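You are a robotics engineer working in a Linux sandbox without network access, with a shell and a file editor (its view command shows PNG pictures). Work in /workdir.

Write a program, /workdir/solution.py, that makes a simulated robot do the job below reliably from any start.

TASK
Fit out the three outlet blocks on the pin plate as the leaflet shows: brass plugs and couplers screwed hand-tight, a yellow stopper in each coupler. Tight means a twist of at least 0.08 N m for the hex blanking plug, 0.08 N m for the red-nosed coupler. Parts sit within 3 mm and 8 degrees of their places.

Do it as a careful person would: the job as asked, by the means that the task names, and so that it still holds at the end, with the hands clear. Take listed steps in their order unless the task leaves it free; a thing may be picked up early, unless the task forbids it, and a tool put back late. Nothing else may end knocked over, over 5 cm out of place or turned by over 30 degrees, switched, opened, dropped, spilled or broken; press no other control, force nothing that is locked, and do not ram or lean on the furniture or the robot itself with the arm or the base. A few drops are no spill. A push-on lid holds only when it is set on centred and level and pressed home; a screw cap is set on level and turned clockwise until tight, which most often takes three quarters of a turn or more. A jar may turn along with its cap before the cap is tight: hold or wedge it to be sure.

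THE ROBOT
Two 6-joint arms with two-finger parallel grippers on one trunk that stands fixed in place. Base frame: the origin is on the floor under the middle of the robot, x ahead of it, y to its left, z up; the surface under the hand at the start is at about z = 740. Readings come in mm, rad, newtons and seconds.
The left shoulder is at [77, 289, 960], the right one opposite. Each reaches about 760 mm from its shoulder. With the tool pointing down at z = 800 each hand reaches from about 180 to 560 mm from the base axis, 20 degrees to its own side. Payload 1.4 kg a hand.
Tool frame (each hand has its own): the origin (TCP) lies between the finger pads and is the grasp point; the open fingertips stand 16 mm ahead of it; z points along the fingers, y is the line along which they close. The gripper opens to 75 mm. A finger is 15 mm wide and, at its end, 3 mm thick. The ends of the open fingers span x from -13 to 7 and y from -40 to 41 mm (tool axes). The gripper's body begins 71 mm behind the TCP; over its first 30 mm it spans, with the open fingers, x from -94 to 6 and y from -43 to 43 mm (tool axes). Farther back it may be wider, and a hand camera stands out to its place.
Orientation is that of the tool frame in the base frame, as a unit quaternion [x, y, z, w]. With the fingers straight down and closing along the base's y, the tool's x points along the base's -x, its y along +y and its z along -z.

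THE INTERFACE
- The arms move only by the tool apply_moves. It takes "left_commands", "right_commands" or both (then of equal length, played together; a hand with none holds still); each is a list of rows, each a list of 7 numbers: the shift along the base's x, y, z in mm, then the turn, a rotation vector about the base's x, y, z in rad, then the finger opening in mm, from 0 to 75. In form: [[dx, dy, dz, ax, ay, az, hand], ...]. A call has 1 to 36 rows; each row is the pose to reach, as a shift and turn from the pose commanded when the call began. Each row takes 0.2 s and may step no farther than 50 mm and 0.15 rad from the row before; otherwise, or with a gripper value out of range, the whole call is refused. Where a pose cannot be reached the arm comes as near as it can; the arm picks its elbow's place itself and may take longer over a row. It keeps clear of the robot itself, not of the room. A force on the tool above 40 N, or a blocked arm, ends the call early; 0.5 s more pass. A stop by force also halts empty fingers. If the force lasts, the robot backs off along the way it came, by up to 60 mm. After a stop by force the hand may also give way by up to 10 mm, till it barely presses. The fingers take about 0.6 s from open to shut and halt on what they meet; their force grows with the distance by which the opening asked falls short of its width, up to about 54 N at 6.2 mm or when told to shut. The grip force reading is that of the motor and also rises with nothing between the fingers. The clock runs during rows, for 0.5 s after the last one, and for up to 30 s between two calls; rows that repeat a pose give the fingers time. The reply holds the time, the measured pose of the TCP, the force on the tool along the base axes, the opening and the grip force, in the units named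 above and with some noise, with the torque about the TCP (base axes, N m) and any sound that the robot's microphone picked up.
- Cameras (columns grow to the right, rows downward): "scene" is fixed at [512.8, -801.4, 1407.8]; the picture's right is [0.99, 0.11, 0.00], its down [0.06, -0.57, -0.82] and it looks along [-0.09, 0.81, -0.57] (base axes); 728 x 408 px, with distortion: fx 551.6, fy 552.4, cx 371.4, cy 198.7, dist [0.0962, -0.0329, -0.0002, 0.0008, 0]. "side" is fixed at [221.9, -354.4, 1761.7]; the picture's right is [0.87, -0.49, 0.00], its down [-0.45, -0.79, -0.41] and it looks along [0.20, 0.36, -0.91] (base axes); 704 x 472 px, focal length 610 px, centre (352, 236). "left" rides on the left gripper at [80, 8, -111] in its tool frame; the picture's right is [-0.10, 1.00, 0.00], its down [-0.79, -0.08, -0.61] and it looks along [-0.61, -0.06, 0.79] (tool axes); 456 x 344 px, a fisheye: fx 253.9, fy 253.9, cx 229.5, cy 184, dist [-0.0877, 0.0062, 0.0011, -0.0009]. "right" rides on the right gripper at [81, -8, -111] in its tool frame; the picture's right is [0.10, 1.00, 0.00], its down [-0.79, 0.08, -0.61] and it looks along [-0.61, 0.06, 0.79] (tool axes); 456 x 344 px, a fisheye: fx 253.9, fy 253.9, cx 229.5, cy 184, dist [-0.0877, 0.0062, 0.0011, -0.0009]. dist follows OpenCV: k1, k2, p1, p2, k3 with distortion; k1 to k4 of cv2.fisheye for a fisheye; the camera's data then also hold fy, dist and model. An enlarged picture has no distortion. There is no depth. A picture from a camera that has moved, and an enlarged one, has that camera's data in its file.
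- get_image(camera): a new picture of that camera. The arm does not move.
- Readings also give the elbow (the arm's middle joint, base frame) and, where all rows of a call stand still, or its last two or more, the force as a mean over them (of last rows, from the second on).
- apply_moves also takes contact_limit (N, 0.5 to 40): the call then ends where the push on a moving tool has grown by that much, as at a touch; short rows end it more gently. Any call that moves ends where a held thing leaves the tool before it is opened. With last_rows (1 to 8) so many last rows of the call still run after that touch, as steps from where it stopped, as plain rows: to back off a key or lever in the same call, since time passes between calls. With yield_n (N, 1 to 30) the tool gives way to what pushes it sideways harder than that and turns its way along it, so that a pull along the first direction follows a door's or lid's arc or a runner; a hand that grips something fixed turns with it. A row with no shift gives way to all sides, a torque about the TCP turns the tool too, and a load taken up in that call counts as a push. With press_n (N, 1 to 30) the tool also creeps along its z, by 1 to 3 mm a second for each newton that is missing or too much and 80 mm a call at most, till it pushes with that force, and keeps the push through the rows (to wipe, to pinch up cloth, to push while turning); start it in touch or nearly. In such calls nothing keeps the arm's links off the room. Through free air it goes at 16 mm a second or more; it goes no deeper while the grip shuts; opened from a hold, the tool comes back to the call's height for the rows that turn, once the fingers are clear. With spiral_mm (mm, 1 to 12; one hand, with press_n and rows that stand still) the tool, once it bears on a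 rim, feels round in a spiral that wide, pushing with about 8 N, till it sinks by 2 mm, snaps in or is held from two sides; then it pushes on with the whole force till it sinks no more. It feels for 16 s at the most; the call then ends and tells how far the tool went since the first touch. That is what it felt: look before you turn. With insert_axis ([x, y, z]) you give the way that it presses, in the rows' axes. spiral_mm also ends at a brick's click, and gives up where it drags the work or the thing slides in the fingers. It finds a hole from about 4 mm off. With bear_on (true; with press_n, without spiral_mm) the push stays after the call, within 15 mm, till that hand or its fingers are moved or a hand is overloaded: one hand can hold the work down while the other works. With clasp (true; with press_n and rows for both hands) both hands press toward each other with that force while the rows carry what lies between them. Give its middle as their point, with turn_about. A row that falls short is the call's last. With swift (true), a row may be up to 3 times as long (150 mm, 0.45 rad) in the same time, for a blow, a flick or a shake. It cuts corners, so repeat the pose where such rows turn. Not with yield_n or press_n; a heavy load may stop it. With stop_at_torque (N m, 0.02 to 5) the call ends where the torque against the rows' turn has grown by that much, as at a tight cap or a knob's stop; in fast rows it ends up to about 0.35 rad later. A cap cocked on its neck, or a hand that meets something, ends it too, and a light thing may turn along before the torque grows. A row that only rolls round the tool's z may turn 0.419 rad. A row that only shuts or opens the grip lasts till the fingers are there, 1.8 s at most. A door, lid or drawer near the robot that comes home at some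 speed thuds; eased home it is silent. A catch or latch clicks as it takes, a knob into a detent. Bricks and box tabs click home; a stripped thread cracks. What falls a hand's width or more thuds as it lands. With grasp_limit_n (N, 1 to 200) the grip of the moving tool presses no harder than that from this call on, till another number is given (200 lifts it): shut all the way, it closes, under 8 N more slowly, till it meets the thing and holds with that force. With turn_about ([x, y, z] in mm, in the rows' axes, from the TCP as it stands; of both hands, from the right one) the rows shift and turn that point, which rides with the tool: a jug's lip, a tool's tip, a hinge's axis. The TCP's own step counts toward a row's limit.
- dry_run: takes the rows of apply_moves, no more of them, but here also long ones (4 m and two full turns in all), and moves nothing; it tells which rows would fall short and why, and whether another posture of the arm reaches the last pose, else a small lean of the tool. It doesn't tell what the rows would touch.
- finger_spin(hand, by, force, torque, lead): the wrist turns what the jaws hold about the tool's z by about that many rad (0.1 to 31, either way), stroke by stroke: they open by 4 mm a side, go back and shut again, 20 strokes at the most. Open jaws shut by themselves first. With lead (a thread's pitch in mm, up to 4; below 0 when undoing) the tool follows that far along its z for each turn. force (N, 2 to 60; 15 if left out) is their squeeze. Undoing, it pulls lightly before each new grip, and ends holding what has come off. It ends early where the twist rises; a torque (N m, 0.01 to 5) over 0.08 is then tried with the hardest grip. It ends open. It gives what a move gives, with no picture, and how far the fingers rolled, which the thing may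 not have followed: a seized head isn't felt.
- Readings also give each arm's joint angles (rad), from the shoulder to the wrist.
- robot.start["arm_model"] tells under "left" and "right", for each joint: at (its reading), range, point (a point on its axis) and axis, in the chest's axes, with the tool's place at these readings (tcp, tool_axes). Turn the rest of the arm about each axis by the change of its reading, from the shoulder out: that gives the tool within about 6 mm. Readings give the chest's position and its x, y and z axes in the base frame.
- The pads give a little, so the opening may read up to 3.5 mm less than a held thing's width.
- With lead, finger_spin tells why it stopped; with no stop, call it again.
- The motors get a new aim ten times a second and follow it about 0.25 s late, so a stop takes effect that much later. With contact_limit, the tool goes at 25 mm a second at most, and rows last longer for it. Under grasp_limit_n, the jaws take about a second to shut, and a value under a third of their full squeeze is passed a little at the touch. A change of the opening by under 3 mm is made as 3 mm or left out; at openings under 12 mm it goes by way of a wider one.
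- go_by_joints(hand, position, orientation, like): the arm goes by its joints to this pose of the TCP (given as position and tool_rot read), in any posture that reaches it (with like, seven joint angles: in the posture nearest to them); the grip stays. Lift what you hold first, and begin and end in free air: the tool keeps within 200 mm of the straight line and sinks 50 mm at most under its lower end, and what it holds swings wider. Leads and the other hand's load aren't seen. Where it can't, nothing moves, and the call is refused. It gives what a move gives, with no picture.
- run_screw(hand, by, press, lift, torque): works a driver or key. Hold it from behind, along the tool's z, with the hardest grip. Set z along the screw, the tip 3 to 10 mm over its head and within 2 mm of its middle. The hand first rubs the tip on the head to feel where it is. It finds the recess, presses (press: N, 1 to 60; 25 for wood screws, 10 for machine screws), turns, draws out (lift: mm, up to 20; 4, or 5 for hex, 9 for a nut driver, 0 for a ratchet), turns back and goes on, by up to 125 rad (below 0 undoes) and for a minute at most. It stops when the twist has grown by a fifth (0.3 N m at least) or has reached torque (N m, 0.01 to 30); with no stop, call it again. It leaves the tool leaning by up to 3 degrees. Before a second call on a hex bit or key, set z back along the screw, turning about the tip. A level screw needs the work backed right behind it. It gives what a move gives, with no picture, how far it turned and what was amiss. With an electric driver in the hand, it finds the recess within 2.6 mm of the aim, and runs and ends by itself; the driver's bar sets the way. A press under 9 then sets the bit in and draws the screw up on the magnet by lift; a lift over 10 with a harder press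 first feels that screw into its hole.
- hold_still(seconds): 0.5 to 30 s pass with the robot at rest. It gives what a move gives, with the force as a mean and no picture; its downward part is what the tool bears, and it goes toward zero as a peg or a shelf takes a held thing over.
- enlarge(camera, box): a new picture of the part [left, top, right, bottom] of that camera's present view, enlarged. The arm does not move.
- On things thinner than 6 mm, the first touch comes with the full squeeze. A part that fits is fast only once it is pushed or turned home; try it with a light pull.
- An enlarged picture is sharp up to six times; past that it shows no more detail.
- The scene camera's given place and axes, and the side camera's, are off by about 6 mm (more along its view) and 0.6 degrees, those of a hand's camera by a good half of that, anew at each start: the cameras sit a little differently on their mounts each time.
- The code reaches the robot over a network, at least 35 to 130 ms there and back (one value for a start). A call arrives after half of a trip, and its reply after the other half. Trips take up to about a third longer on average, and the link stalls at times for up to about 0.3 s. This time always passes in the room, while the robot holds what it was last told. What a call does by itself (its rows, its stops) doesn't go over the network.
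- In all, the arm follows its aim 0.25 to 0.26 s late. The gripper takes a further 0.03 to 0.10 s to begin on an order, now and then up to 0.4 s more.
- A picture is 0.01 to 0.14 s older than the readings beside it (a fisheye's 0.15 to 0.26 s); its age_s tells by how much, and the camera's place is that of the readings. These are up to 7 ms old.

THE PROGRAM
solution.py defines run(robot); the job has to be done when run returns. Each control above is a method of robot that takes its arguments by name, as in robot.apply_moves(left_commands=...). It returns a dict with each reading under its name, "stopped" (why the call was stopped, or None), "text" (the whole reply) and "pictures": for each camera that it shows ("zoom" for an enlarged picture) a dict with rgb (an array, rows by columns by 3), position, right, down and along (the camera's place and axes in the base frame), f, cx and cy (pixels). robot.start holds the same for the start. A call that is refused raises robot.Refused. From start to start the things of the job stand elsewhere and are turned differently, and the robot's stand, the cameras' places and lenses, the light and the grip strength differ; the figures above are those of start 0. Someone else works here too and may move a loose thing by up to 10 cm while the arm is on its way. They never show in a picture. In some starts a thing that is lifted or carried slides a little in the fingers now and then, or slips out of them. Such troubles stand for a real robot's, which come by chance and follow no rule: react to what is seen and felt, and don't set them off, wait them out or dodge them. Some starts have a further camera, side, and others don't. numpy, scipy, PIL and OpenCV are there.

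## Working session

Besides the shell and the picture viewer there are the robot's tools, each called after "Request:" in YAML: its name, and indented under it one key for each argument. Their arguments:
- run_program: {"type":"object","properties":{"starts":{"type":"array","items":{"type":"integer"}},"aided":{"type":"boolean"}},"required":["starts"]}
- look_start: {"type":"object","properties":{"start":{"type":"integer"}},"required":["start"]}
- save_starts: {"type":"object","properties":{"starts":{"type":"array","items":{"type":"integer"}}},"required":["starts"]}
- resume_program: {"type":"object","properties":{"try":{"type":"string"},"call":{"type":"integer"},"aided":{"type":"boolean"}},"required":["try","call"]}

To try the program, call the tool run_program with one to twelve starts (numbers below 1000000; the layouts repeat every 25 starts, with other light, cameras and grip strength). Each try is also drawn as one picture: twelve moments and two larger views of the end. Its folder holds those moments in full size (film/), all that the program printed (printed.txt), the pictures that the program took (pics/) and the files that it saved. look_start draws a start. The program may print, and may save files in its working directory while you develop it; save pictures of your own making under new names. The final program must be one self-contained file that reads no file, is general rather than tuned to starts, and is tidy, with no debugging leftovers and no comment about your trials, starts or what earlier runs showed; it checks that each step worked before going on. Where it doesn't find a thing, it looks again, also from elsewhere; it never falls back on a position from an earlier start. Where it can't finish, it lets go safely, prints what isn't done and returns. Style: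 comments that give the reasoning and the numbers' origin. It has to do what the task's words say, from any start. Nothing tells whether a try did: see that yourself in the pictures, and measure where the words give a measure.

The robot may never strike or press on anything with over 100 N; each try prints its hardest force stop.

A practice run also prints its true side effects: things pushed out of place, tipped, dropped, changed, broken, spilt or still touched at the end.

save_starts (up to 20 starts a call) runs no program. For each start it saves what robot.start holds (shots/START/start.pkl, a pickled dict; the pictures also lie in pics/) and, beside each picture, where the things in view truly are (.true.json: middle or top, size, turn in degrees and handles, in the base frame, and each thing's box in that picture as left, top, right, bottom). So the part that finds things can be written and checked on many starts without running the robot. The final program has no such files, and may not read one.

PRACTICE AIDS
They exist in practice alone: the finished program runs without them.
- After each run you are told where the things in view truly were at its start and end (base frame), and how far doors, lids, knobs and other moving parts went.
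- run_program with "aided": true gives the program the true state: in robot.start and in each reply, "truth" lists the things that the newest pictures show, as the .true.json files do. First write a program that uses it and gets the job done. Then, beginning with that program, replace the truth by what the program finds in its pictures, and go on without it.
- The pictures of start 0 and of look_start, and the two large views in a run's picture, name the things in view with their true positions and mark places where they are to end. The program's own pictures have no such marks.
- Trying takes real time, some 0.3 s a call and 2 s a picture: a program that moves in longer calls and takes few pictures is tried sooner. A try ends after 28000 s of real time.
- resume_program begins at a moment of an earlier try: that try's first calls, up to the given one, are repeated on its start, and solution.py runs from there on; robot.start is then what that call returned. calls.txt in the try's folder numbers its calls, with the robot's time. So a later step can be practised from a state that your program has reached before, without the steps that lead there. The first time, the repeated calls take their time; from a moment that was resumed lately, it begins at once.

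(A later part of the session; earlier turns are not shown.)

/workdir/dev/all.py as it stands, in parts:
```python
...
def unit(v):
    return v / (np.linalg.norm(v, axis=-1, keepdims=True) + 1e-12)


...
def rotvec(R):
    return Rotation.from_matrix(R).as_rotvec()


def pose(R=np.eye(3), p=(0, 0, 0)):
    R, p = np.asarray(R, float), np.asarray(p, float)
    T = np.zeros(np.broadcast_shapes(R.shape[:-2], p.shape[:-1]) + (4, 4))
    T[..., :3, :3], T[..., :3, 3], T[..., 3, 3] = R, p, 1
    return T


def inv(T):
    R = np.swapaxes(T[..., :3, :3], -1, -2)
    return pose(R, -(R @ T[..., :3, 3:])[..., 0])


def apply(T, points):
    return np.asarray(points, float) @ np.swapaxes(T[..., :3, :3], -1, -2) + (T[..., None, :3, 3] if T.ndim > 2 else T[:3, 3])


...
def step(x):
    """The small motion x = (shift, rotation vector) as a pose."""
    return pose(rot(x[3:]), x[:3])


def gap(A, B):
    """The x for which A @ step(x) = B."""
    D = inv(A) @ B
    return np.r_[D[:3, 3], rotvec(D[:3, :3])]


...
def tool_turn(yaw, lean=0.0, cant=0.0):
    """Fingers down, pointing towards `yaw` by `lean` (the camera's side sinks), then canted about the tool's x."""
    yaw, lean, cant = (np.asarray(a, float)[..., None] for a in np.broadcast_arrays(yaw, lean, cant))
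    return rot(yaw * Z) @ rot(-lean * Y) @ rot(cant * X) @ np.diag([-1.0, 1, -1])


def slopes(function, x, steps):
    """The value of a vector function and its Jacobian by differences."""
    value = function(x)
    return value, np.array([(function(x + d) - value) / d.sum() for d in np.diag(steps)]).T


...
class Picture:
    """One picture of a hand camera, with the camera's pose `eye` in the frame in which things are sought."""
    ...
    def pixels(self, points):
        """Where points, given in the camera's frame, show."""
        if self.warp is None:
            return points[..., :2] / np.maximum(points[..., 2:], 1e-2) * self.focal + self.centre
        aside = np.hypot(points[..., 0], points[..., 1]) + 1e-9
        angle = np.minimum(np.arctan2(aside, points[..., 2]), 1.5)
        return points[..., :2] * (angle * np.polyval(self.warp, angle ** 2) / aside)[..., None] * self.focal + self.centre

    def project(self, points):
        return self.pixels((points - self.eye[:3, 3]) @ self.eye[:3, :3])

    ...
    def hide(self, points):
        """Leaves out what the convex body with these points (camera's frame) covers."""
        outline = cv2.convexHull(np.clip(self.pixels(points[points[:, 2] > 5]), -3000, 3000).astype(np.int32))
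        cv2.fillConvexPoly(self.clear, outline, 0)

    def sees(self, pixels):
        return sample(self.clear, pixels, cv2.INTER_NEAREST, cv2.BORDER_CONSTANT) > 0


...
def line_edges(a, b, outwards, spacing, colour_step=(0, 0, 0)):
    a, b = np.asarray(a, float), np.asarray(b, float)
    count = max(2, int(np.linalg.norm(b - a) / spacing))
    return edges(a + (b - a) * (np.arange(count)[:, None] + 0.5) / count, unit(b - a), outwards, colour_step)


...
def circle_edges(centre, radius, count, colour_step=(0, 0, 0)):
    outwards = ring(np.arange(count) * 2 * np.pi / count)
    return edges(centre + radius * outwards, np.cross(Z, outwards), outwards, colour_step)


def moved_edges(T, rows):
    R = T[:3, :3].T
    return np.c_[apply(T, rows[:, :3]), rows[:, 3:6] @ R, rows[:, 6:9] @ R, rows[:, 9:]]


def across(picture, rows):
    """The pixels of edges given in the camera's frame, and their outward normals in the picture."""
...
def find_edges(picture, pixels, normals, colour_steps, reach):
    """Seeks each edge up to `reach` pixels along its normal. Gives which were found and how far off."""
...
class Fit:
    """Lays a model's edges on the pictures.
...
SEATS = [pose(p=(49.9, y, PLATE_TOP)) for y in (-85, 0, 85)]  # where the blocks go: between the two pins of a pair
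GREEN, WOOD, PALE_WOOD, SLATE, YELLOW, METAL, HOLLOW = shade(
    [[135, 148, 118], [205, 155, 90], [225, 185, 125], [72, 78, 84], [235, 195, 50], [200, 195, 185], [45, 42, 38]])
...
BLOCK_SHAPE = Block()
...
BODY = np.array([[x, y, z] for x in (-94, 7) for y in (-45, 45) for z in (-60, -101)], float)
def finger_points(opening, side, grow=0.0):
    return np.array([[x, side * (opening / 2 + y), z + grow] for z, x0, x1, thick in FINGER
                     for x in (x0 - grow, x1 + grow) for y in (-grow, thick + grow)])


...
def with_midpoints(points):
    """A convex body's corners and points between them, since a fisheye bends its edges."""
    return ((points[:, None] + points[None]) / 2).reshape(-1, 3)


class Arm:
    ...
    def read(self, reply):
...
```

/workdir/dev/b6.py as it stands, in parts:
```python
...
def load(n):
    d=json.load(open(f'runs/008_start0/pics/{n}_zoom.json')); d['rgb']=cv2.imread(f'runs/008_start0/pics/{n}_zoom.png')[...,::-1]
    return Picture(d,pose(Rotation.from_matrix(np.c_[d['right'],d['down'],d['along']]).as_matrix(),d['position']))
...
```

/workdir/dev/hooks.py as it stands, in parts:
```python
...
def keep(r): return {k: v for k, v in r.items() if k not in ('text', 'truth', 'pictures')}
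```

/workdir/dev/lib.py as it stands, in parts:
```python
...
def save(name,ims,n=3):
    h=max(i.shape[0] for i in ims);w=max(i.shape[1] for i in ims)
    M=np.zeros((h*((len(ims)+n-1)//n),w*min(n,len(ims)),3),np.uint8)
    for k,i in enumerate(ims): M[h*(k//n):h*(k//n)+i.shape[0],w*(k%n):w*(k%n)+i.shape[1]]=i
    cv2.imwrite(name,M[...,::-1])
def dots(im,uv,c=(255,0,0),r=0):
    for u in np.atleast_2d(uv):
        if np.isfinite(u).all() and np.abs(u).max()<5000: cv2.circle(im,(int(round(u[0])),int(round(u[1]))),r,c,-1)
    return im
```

View /tmp/m.png

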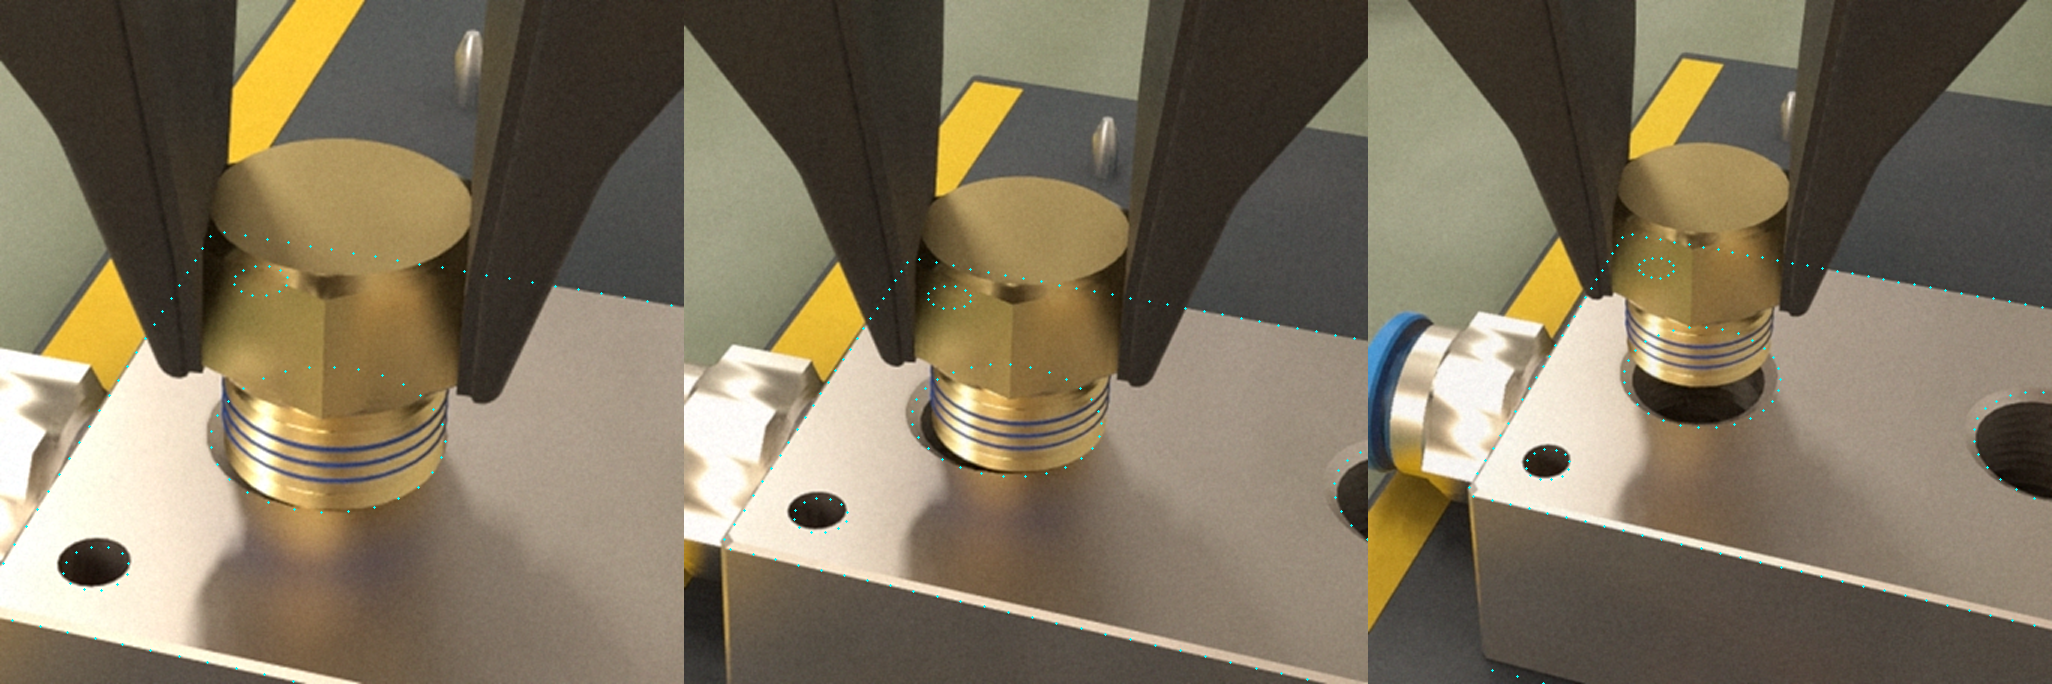

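```bash
cd /workdir && cat > dev/ba.py <<'E'
from scipy.optimize import least_squares
def bundle(views, rows_of, theta, free, names, rounds=(6,4,3,3), sig=.4, prior=None):
    """views: list of [picture, pose]; rows_of(theta, eye, key)->rows with the same count for all theta"""
    theta=np.array(theta,float); free=np.array(free)
    for reach in rounds:
        M=[]
        for P,T in views:
            seen=inv(P.eye)@T; eye=inv(seen)[:3,3]; rows=rows_of(theta,eye)
            px,n=across(P,moved_edges(seen,rows)); ok,off=find_edges(P,px,n,rows[:,9:],reach); ok&=P.sees(px)
            M.append((P,seen,eye,ok,(px+off[:,None]*n)[ok],n[ok]))
        def one(m,th,x):
            P,seen,eye,ok,tg,n=m
            return ((P.pixels(apply(seen@step(x),rows_of(th,eye)[ok,:3]))-tg)*n).sum(1)
        X_=np.zeros((len(M),6)); 
        for it in range(4):
            H=np.eye(len(free))*1e-1; g=np.zeros(len(free)); keep=[]; allr=[]
            for m,x in zip(M,X_):
                def f(v):
                    th=theta.copy(); th[free]+=v[6:]; return one(m,th,x+v[:6])
                r,J=slopes(f,np.zeros(6+len(free)),np.r_[1e-3,1e-3,1e-3,1e-5,1e-5,1e-5,np.full(len(free),1e-3)])
                s=max(sig,(reach-2)/3); w=1/(1+(r/s)**2)**2/s**2; A=J.T@(J*w[:,None]); b=J.T@(w*r); A[:6,:6]+=np.diag([.01]*3+[100]*3)
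                Ai=np.linalg.inv(A[:6,:6]); H+=A[6:,6:]-A[6:,:6]@Ai@A[:6,6:]; g+=b[6:]-A[6:,:6]@Ai@b[:6]; keep.append((Ai,A[:6,6:],b[:6])); allr.append(r)
            d=-np.linalg.solve(H,g); theta[free]+=d
            for x,(Ai,B,b) in zip(X_,keep): x-=Ai@(b+B@d)
        for v,x in zip(views,X_): v[1]=v[1]@step(x)
    sd=np.sqrt(np.diag(np.linalg.inv(H))); r=np.concatenate(allr)
    print('inliers',(np.abs(r)<1).mean().round(2),'med',np.median(np.abs(r)).round(2),' '.join(f'{names[i]}={theta[i]:.2f}({s:.2f})' for i,s in zip(free,sd)))
    return theta
def masked(d):
    P=Picture(d,d['eye'])
    for body in (BODY, finger_points(d['opening'], 1, 1), finger_points(d['opening'], -1, 1)): P.hide(apply(inv(d['mount']), with_midpoints(body)))
    return P
def overlay(P,rows,T,k=1.5):
    im=cv2.resize(P.rgb,None,fx=k,fy=k,interpolation=cv2.INTER_CUBIC)
    return dots(im,(P.project(apply(T,rows[:,:3]))+.5)*k-.5,(0,255,255),1 if k>1.9 else 0)[::-1,::-1]
E
cat > dev/b9.py <<'E'
exec(open('/workdir/dev/lib.py').read()); exec(open('/workdir/dev/ba.py').read())
L=lambda r:pickle.load(open(f'runs/{r}_start0/zooms.pkl','rb'))
a,b=L('012'),L('013'); V=[]
def hb(d,lean,h,dz): return d['tool']@inv(pose(tool_turn(0,lean),(0,0,h))@pose(p=dz))
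for d,T in [(a[6],hb(a[6],.25,17,(0,0,-4))),(a[7],SEATS[2]),(a[8],SEATS[2]),(a[9],hb(a[9],.35,17,(0,0,-4))),(a[10],SEATS[1]),(a[11],SEATS[1]),(b[0],hb(b[0],.25,13,(1,0,-8))),(b[3],SEATS[1]),(b[4],SEATS[1]),(a[0],pose(p=(85,200,752))),(a[1],pose(p=(85,200,752)))]:
    P=masked(d); f=Fit([P],BLOCK_SHAPE.outline,T,np.diag([3,3,3,.02,.02,.02]),(24,16,10,6,4,3)); print(d['tag'],f.count,round(f.share,2),gap(T,f.pose))
    if f.share>.5: V.append([P,f.pose])
names='hx hy hr px pr bx by br bd'.split()
def rows_of(t,eye):
    rows=[circle_edges(np.array([x*t[0],y*t[1],26]),t[2],16,METAL-HOLLOW) for x in(-1,1) for y in (-1,1)]
    rows+=[circle_edges(np.array([x*t[3],0,26]),t[4],32) for x in (-1,1)]
    for x in (-1,1):
        c=circle_edges(np.array([x*t[3],0,26-t[8]]),t[7],32); rows.append(c[c[:,6:9]@unit(eye-c[0,:3])<0])
    for s in (-1,1):
        rows+=[line_edges((s*38,-24,26),(s*38,24,26),s*X,2)+np.r_[s*(t[5]-38),np.zeros(11)],line_edges((-36,s*25.5,26),(36,s*25.5,26),s*Y,2)+np.r_[0,s*(t[6]-25.5),np.zeros(10)]]
    return np.concatenate(rows)
t=bundle(V,rows_of,[31.75,19,2.3,20,9,38,25.4,7.6,1.4],range(1,9),names)
for P,T in V: print(T[:3,3],np.degrees(rotvec(T[:3,:3])))
save('/tmp/m.png',[overlay(P,rows_of(t,apply(inv(T),P.eye[:3,3])),T,2) for P,T in (V[2],V[8])],2)
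E
python3 dev/b9.py
```

```text
held 130 0.77 [ 0.69  0.35  1.78 -0.01  0.   -0.01]
held 141 0.83 [-0.5  -0.34 -0.68  0.    0.01  0.01]
seated 153 0.67 [-0.38 -0.51  0.02  0.   -0.    0.01]
held 130 0.78 [ 1.37  0.55 -1.13 -0.   -0.   -0.01]
held 130 0.79 [-1.39  0.67 -1.9   0.    0.01  0.  ]
seated 158 0.69 [-0.6   0.79 -0.57  0.   -0.    0.01]
held 125 0.78 [ 2.12 -0.22  0.87 -0.01  0.   -0.01]
hover 67 0.51 [ 0.19 -2.04  1.35 -0.01 -0.    0.01]
done 153 0.67 [-0.36  0.55 -0.64  0.   -0.    0.01]
fingers 178 0.78 [ 0.96  0.82  0.07  0.01 -0.01 -0.  ]
fingers 121 0.72 [ 1.12  0.69 -0.07  0.01 -0.01 -0.  ]
inliers 0.86 med 0.14 hy=18.85(0.02) hr=2.47(0.01) px=20.16(0.02) pr=9.03(0.01) bx=37.76(0.02) by=25.23(0.03) br=7.66(0.02) bd=1.05(0.03)
[ 81.97 200.14 813.41] [-0.07  0.76 -0.41]
[ 48.28  84.73 764.09] [0.27 0.57 0.49]
[ 48.37  84.51 765.32] [0.1  0.12 0.51]
[ 84.57 287.82 809.84] [0.02 0.38 0.13]
[ 47.22   0.72 762.83] [0.25 0.64 0.27]
[ 48.07   0.83 764.63] [-0.02 -0.07  0.36]
[ 83.47 200.41 811.03] [-0.34  0.7   0.01]
[ 49.85  -1.95 765.43] [0.09 0.15 0.81]
[ 48.19   0.84 764.66] [ 0.14 -0.08  0.42]
[ 81.97 198.08 755.68] [ 0.11 -0.07  0.05]
[ 80.42 197.38 757.02] [0.4  0.49 0.28]
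```

View /tmp/m.png

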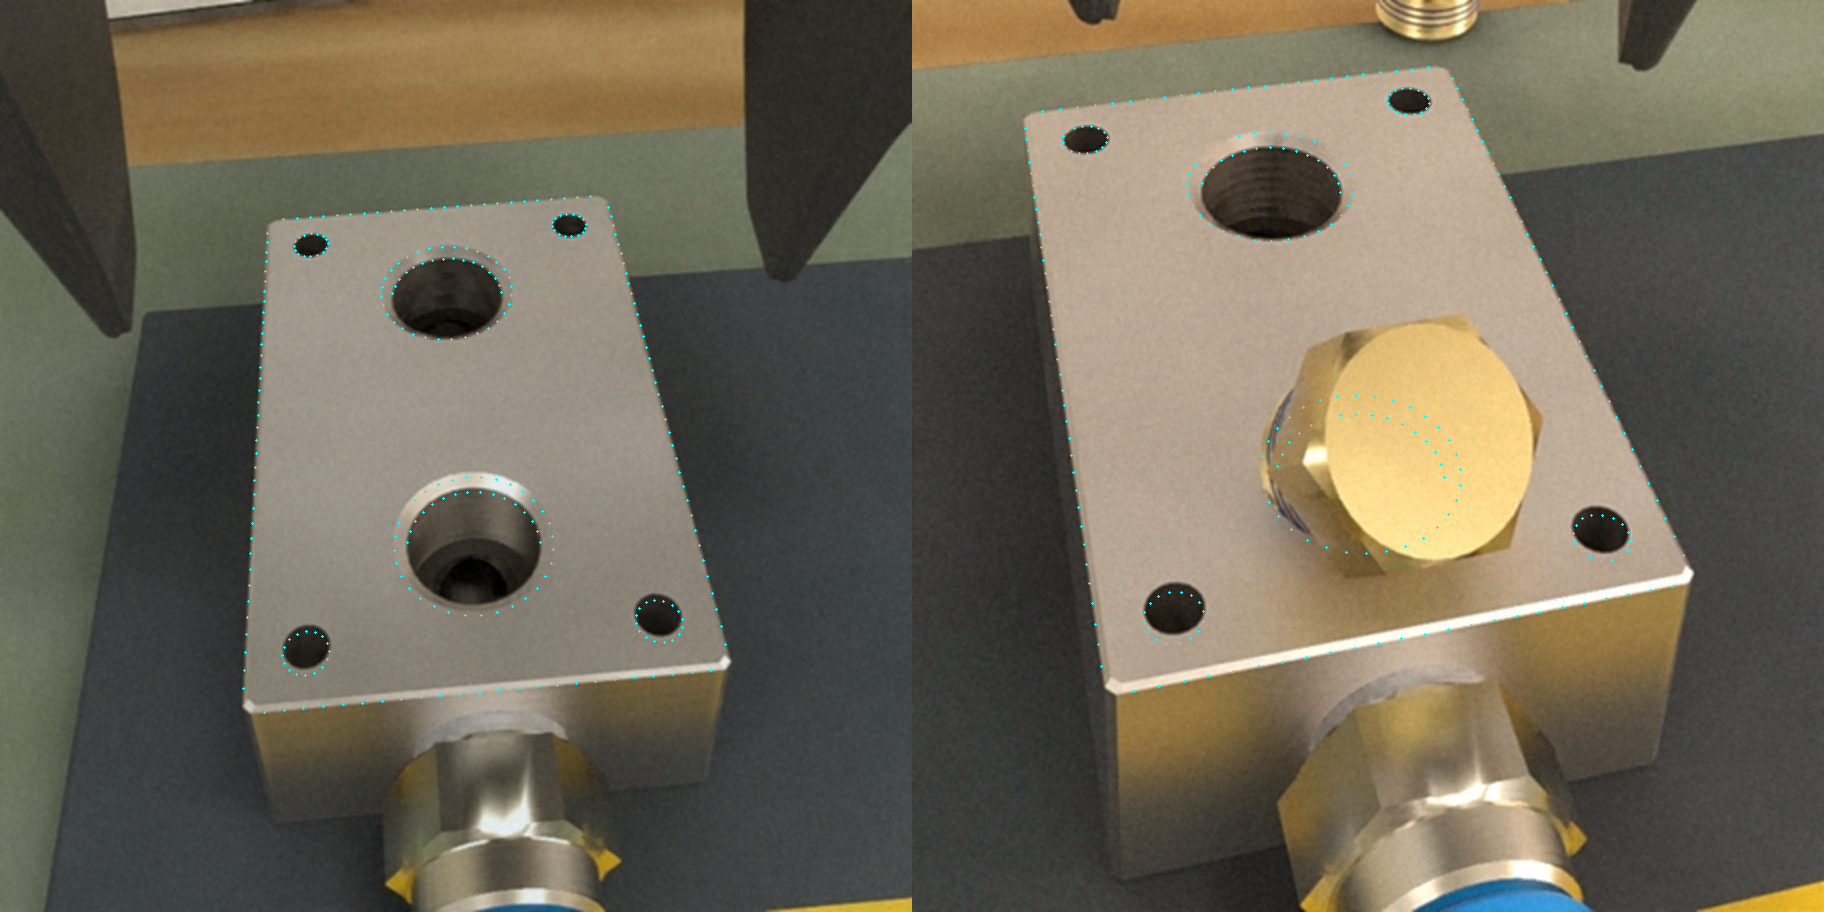

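```bash
cd /workdir && python3 - <<'E'
s=open('dev/b9.py').read()
i=s.index("t=bundle(")
s=s[:i]+'''
V=V[:9]
full=rows_of
def holes(t,eye): return full(t,eye)[:128]
t=bundle(V,holes,[31.75,19.05,2.4,20,9,38,25.4,7.6,1.4],[1,2,3,4],names,(8,8,6,4,3,3))
def far(t,eye):
    r=full(t,eye); box=np.arange(len(r))>=len(r)-2*(24+36)
    return r[~box|(((eye-r[:,:3])*r[:,6:9]).sum(1)<0)]
t=bundle(V,far,t,range(1,9),names,(4,3,3))
for P,T in V: print(T[:3,3],np.degrees(rotvec(T[:3,:3])))
save('/tmp/m.png',[overlay(P,rows_of(t,apply(inv(T),P.eye[:3,3])),T,2) for P,T in (V[2],V[8])],2)
'''
open('dev/b9.py','w').write(s)
E
python3 dev/b9.py | tail -11
```

```text
inliers 0.63 med 0.28 hy=19.16(0.04) hr=2.51(0.01) px=20.55(0.04) pr=7.99(0.02)
inliers 0.75 med 0.18 hy=19.04(0.03) hr=2.50(0.01) px=20.18(0.02) pr=8.03(0.02) bx=37.84(0.03) by=25.48(0.03) br=7.74(0.02) bd=1.05(0.03)
[ 82.84 200.1  812.76] [-0.04  0.46 -0.38]
[ 49.15  84.7  763.44] [0.31 0.27 0.52]
[ 49.78  84.47 764.03] [0.12 0.26 0.53]
[ 85.49 287.83 809.28] [0.1  0.1  0.22]
[ 48.18   0.71 762.23] [0.29 0.38 0.32]
[ 49.57   0.76 763.48] [-0.04  0.13  0.35]
[ 84.37 200.37 810.36] [-0.31  0.37  0.04]
[ 48.72  -0.17 763.11] [-0.9   0.85  0.68]
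[ 50.35   0.31 762.94] [ 0.14 -0.06  0.44]
```

```bash
cd /workdir && python3 - <<'E'
s=open('dev/b9.py').read()
i=s.index("def rows_of(")
s=s[:i]+'''
V=V[:9]
def rows_of(t,eye,box=True):
    rows=[circle_edges(np.array([x*t[0],y*t[1],26]),t[2],16,METAL-HOLLOW) for x in(-1,1) for y in (-1,1)]
    for x in (-1,1):
        c=circle_edges(np.array([x*t[3],0,26-t[8]]),t[7],32,METAL-HOLLOW); rows.append(c[c[:,6:9]@unit(eye-[20*x,0,26])<.6])
    for s in (-1,1) if box else ():
        if s*eye[0]<38: rows+=[line_edges((s*38,-24,25.5),(s*38,24,25.5),s*X,2)+np.r_[s*(t[5]-38),np.zeros(11)]]
        if s*eye[1]<20: rows+=[line_edges((-36,s*25.5,25.5),(36,s*25.5,25.5),s*Y,2)+np.r_[0,s*(t[6]-25.5),np.zeros(10)]]
    return np.concatenate(rows)
t=bundle(V,lambda t,e:rows_of(t,e,False),[31.75,19.05,2.5,20,9,38,25.4,7.7,1.1],[1,2,3,7,8],names,(8,8,6,4,3,3))
t=bundle(V,rows_of,t,[1,2,3,5,6,7,8],names,(4,3,3))
for P,T in V: print(T[:3,3],np.degrees(rotvec(T[:3,:3])))
save('/tmp/m.png',[overlay(P,rows_of(t,apply(inv(T),P.eye[:3,3])),T,2) for P,T in (V[2],V[7])],2)
'''
open('dev/b9.py','w').write(s)
E
python3 dev/b9.py | tail -11
```

```text
inliers 1.0 med 0.08 hy=19.13(0.03) hr=2.50(0.01) px=20.13(0.01) br=7.79(0.01) bd=1.07(0.01)
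inliers 0.98 med 0.1 hy=19.08(0.03) hr=2.50(0.01) px=20.13(0.01) bx=38.51(0.03) by=25.64(0.03) br=7.77(0.01) bd=1.10(0.02)
[ 83.06 200.05 812.66] [-0.08  0.31 -0.41]
[ 49.29  84.66 763.41] [0.27 0.14 0.5 ]
[ 50.03  84.44 763.74] [0.11 0.18 0.54]
[ 85.67 287.76 809.16] [0.05 0.07 0.16]
[ 48.28   0.68 762.22] [0.27 0.31 0.31]
[ 49.82   0.72 763.27] [-0.06  0.03  0.34]
[ 84.58 200.36 810.29] [-0.31  0.23  0.04]
[ 49.37   1.31 763.26] [ 0.54 -1.07 -0.36]
[ 50.23   0.29 763.05] [0.14 0.   0.43]
```

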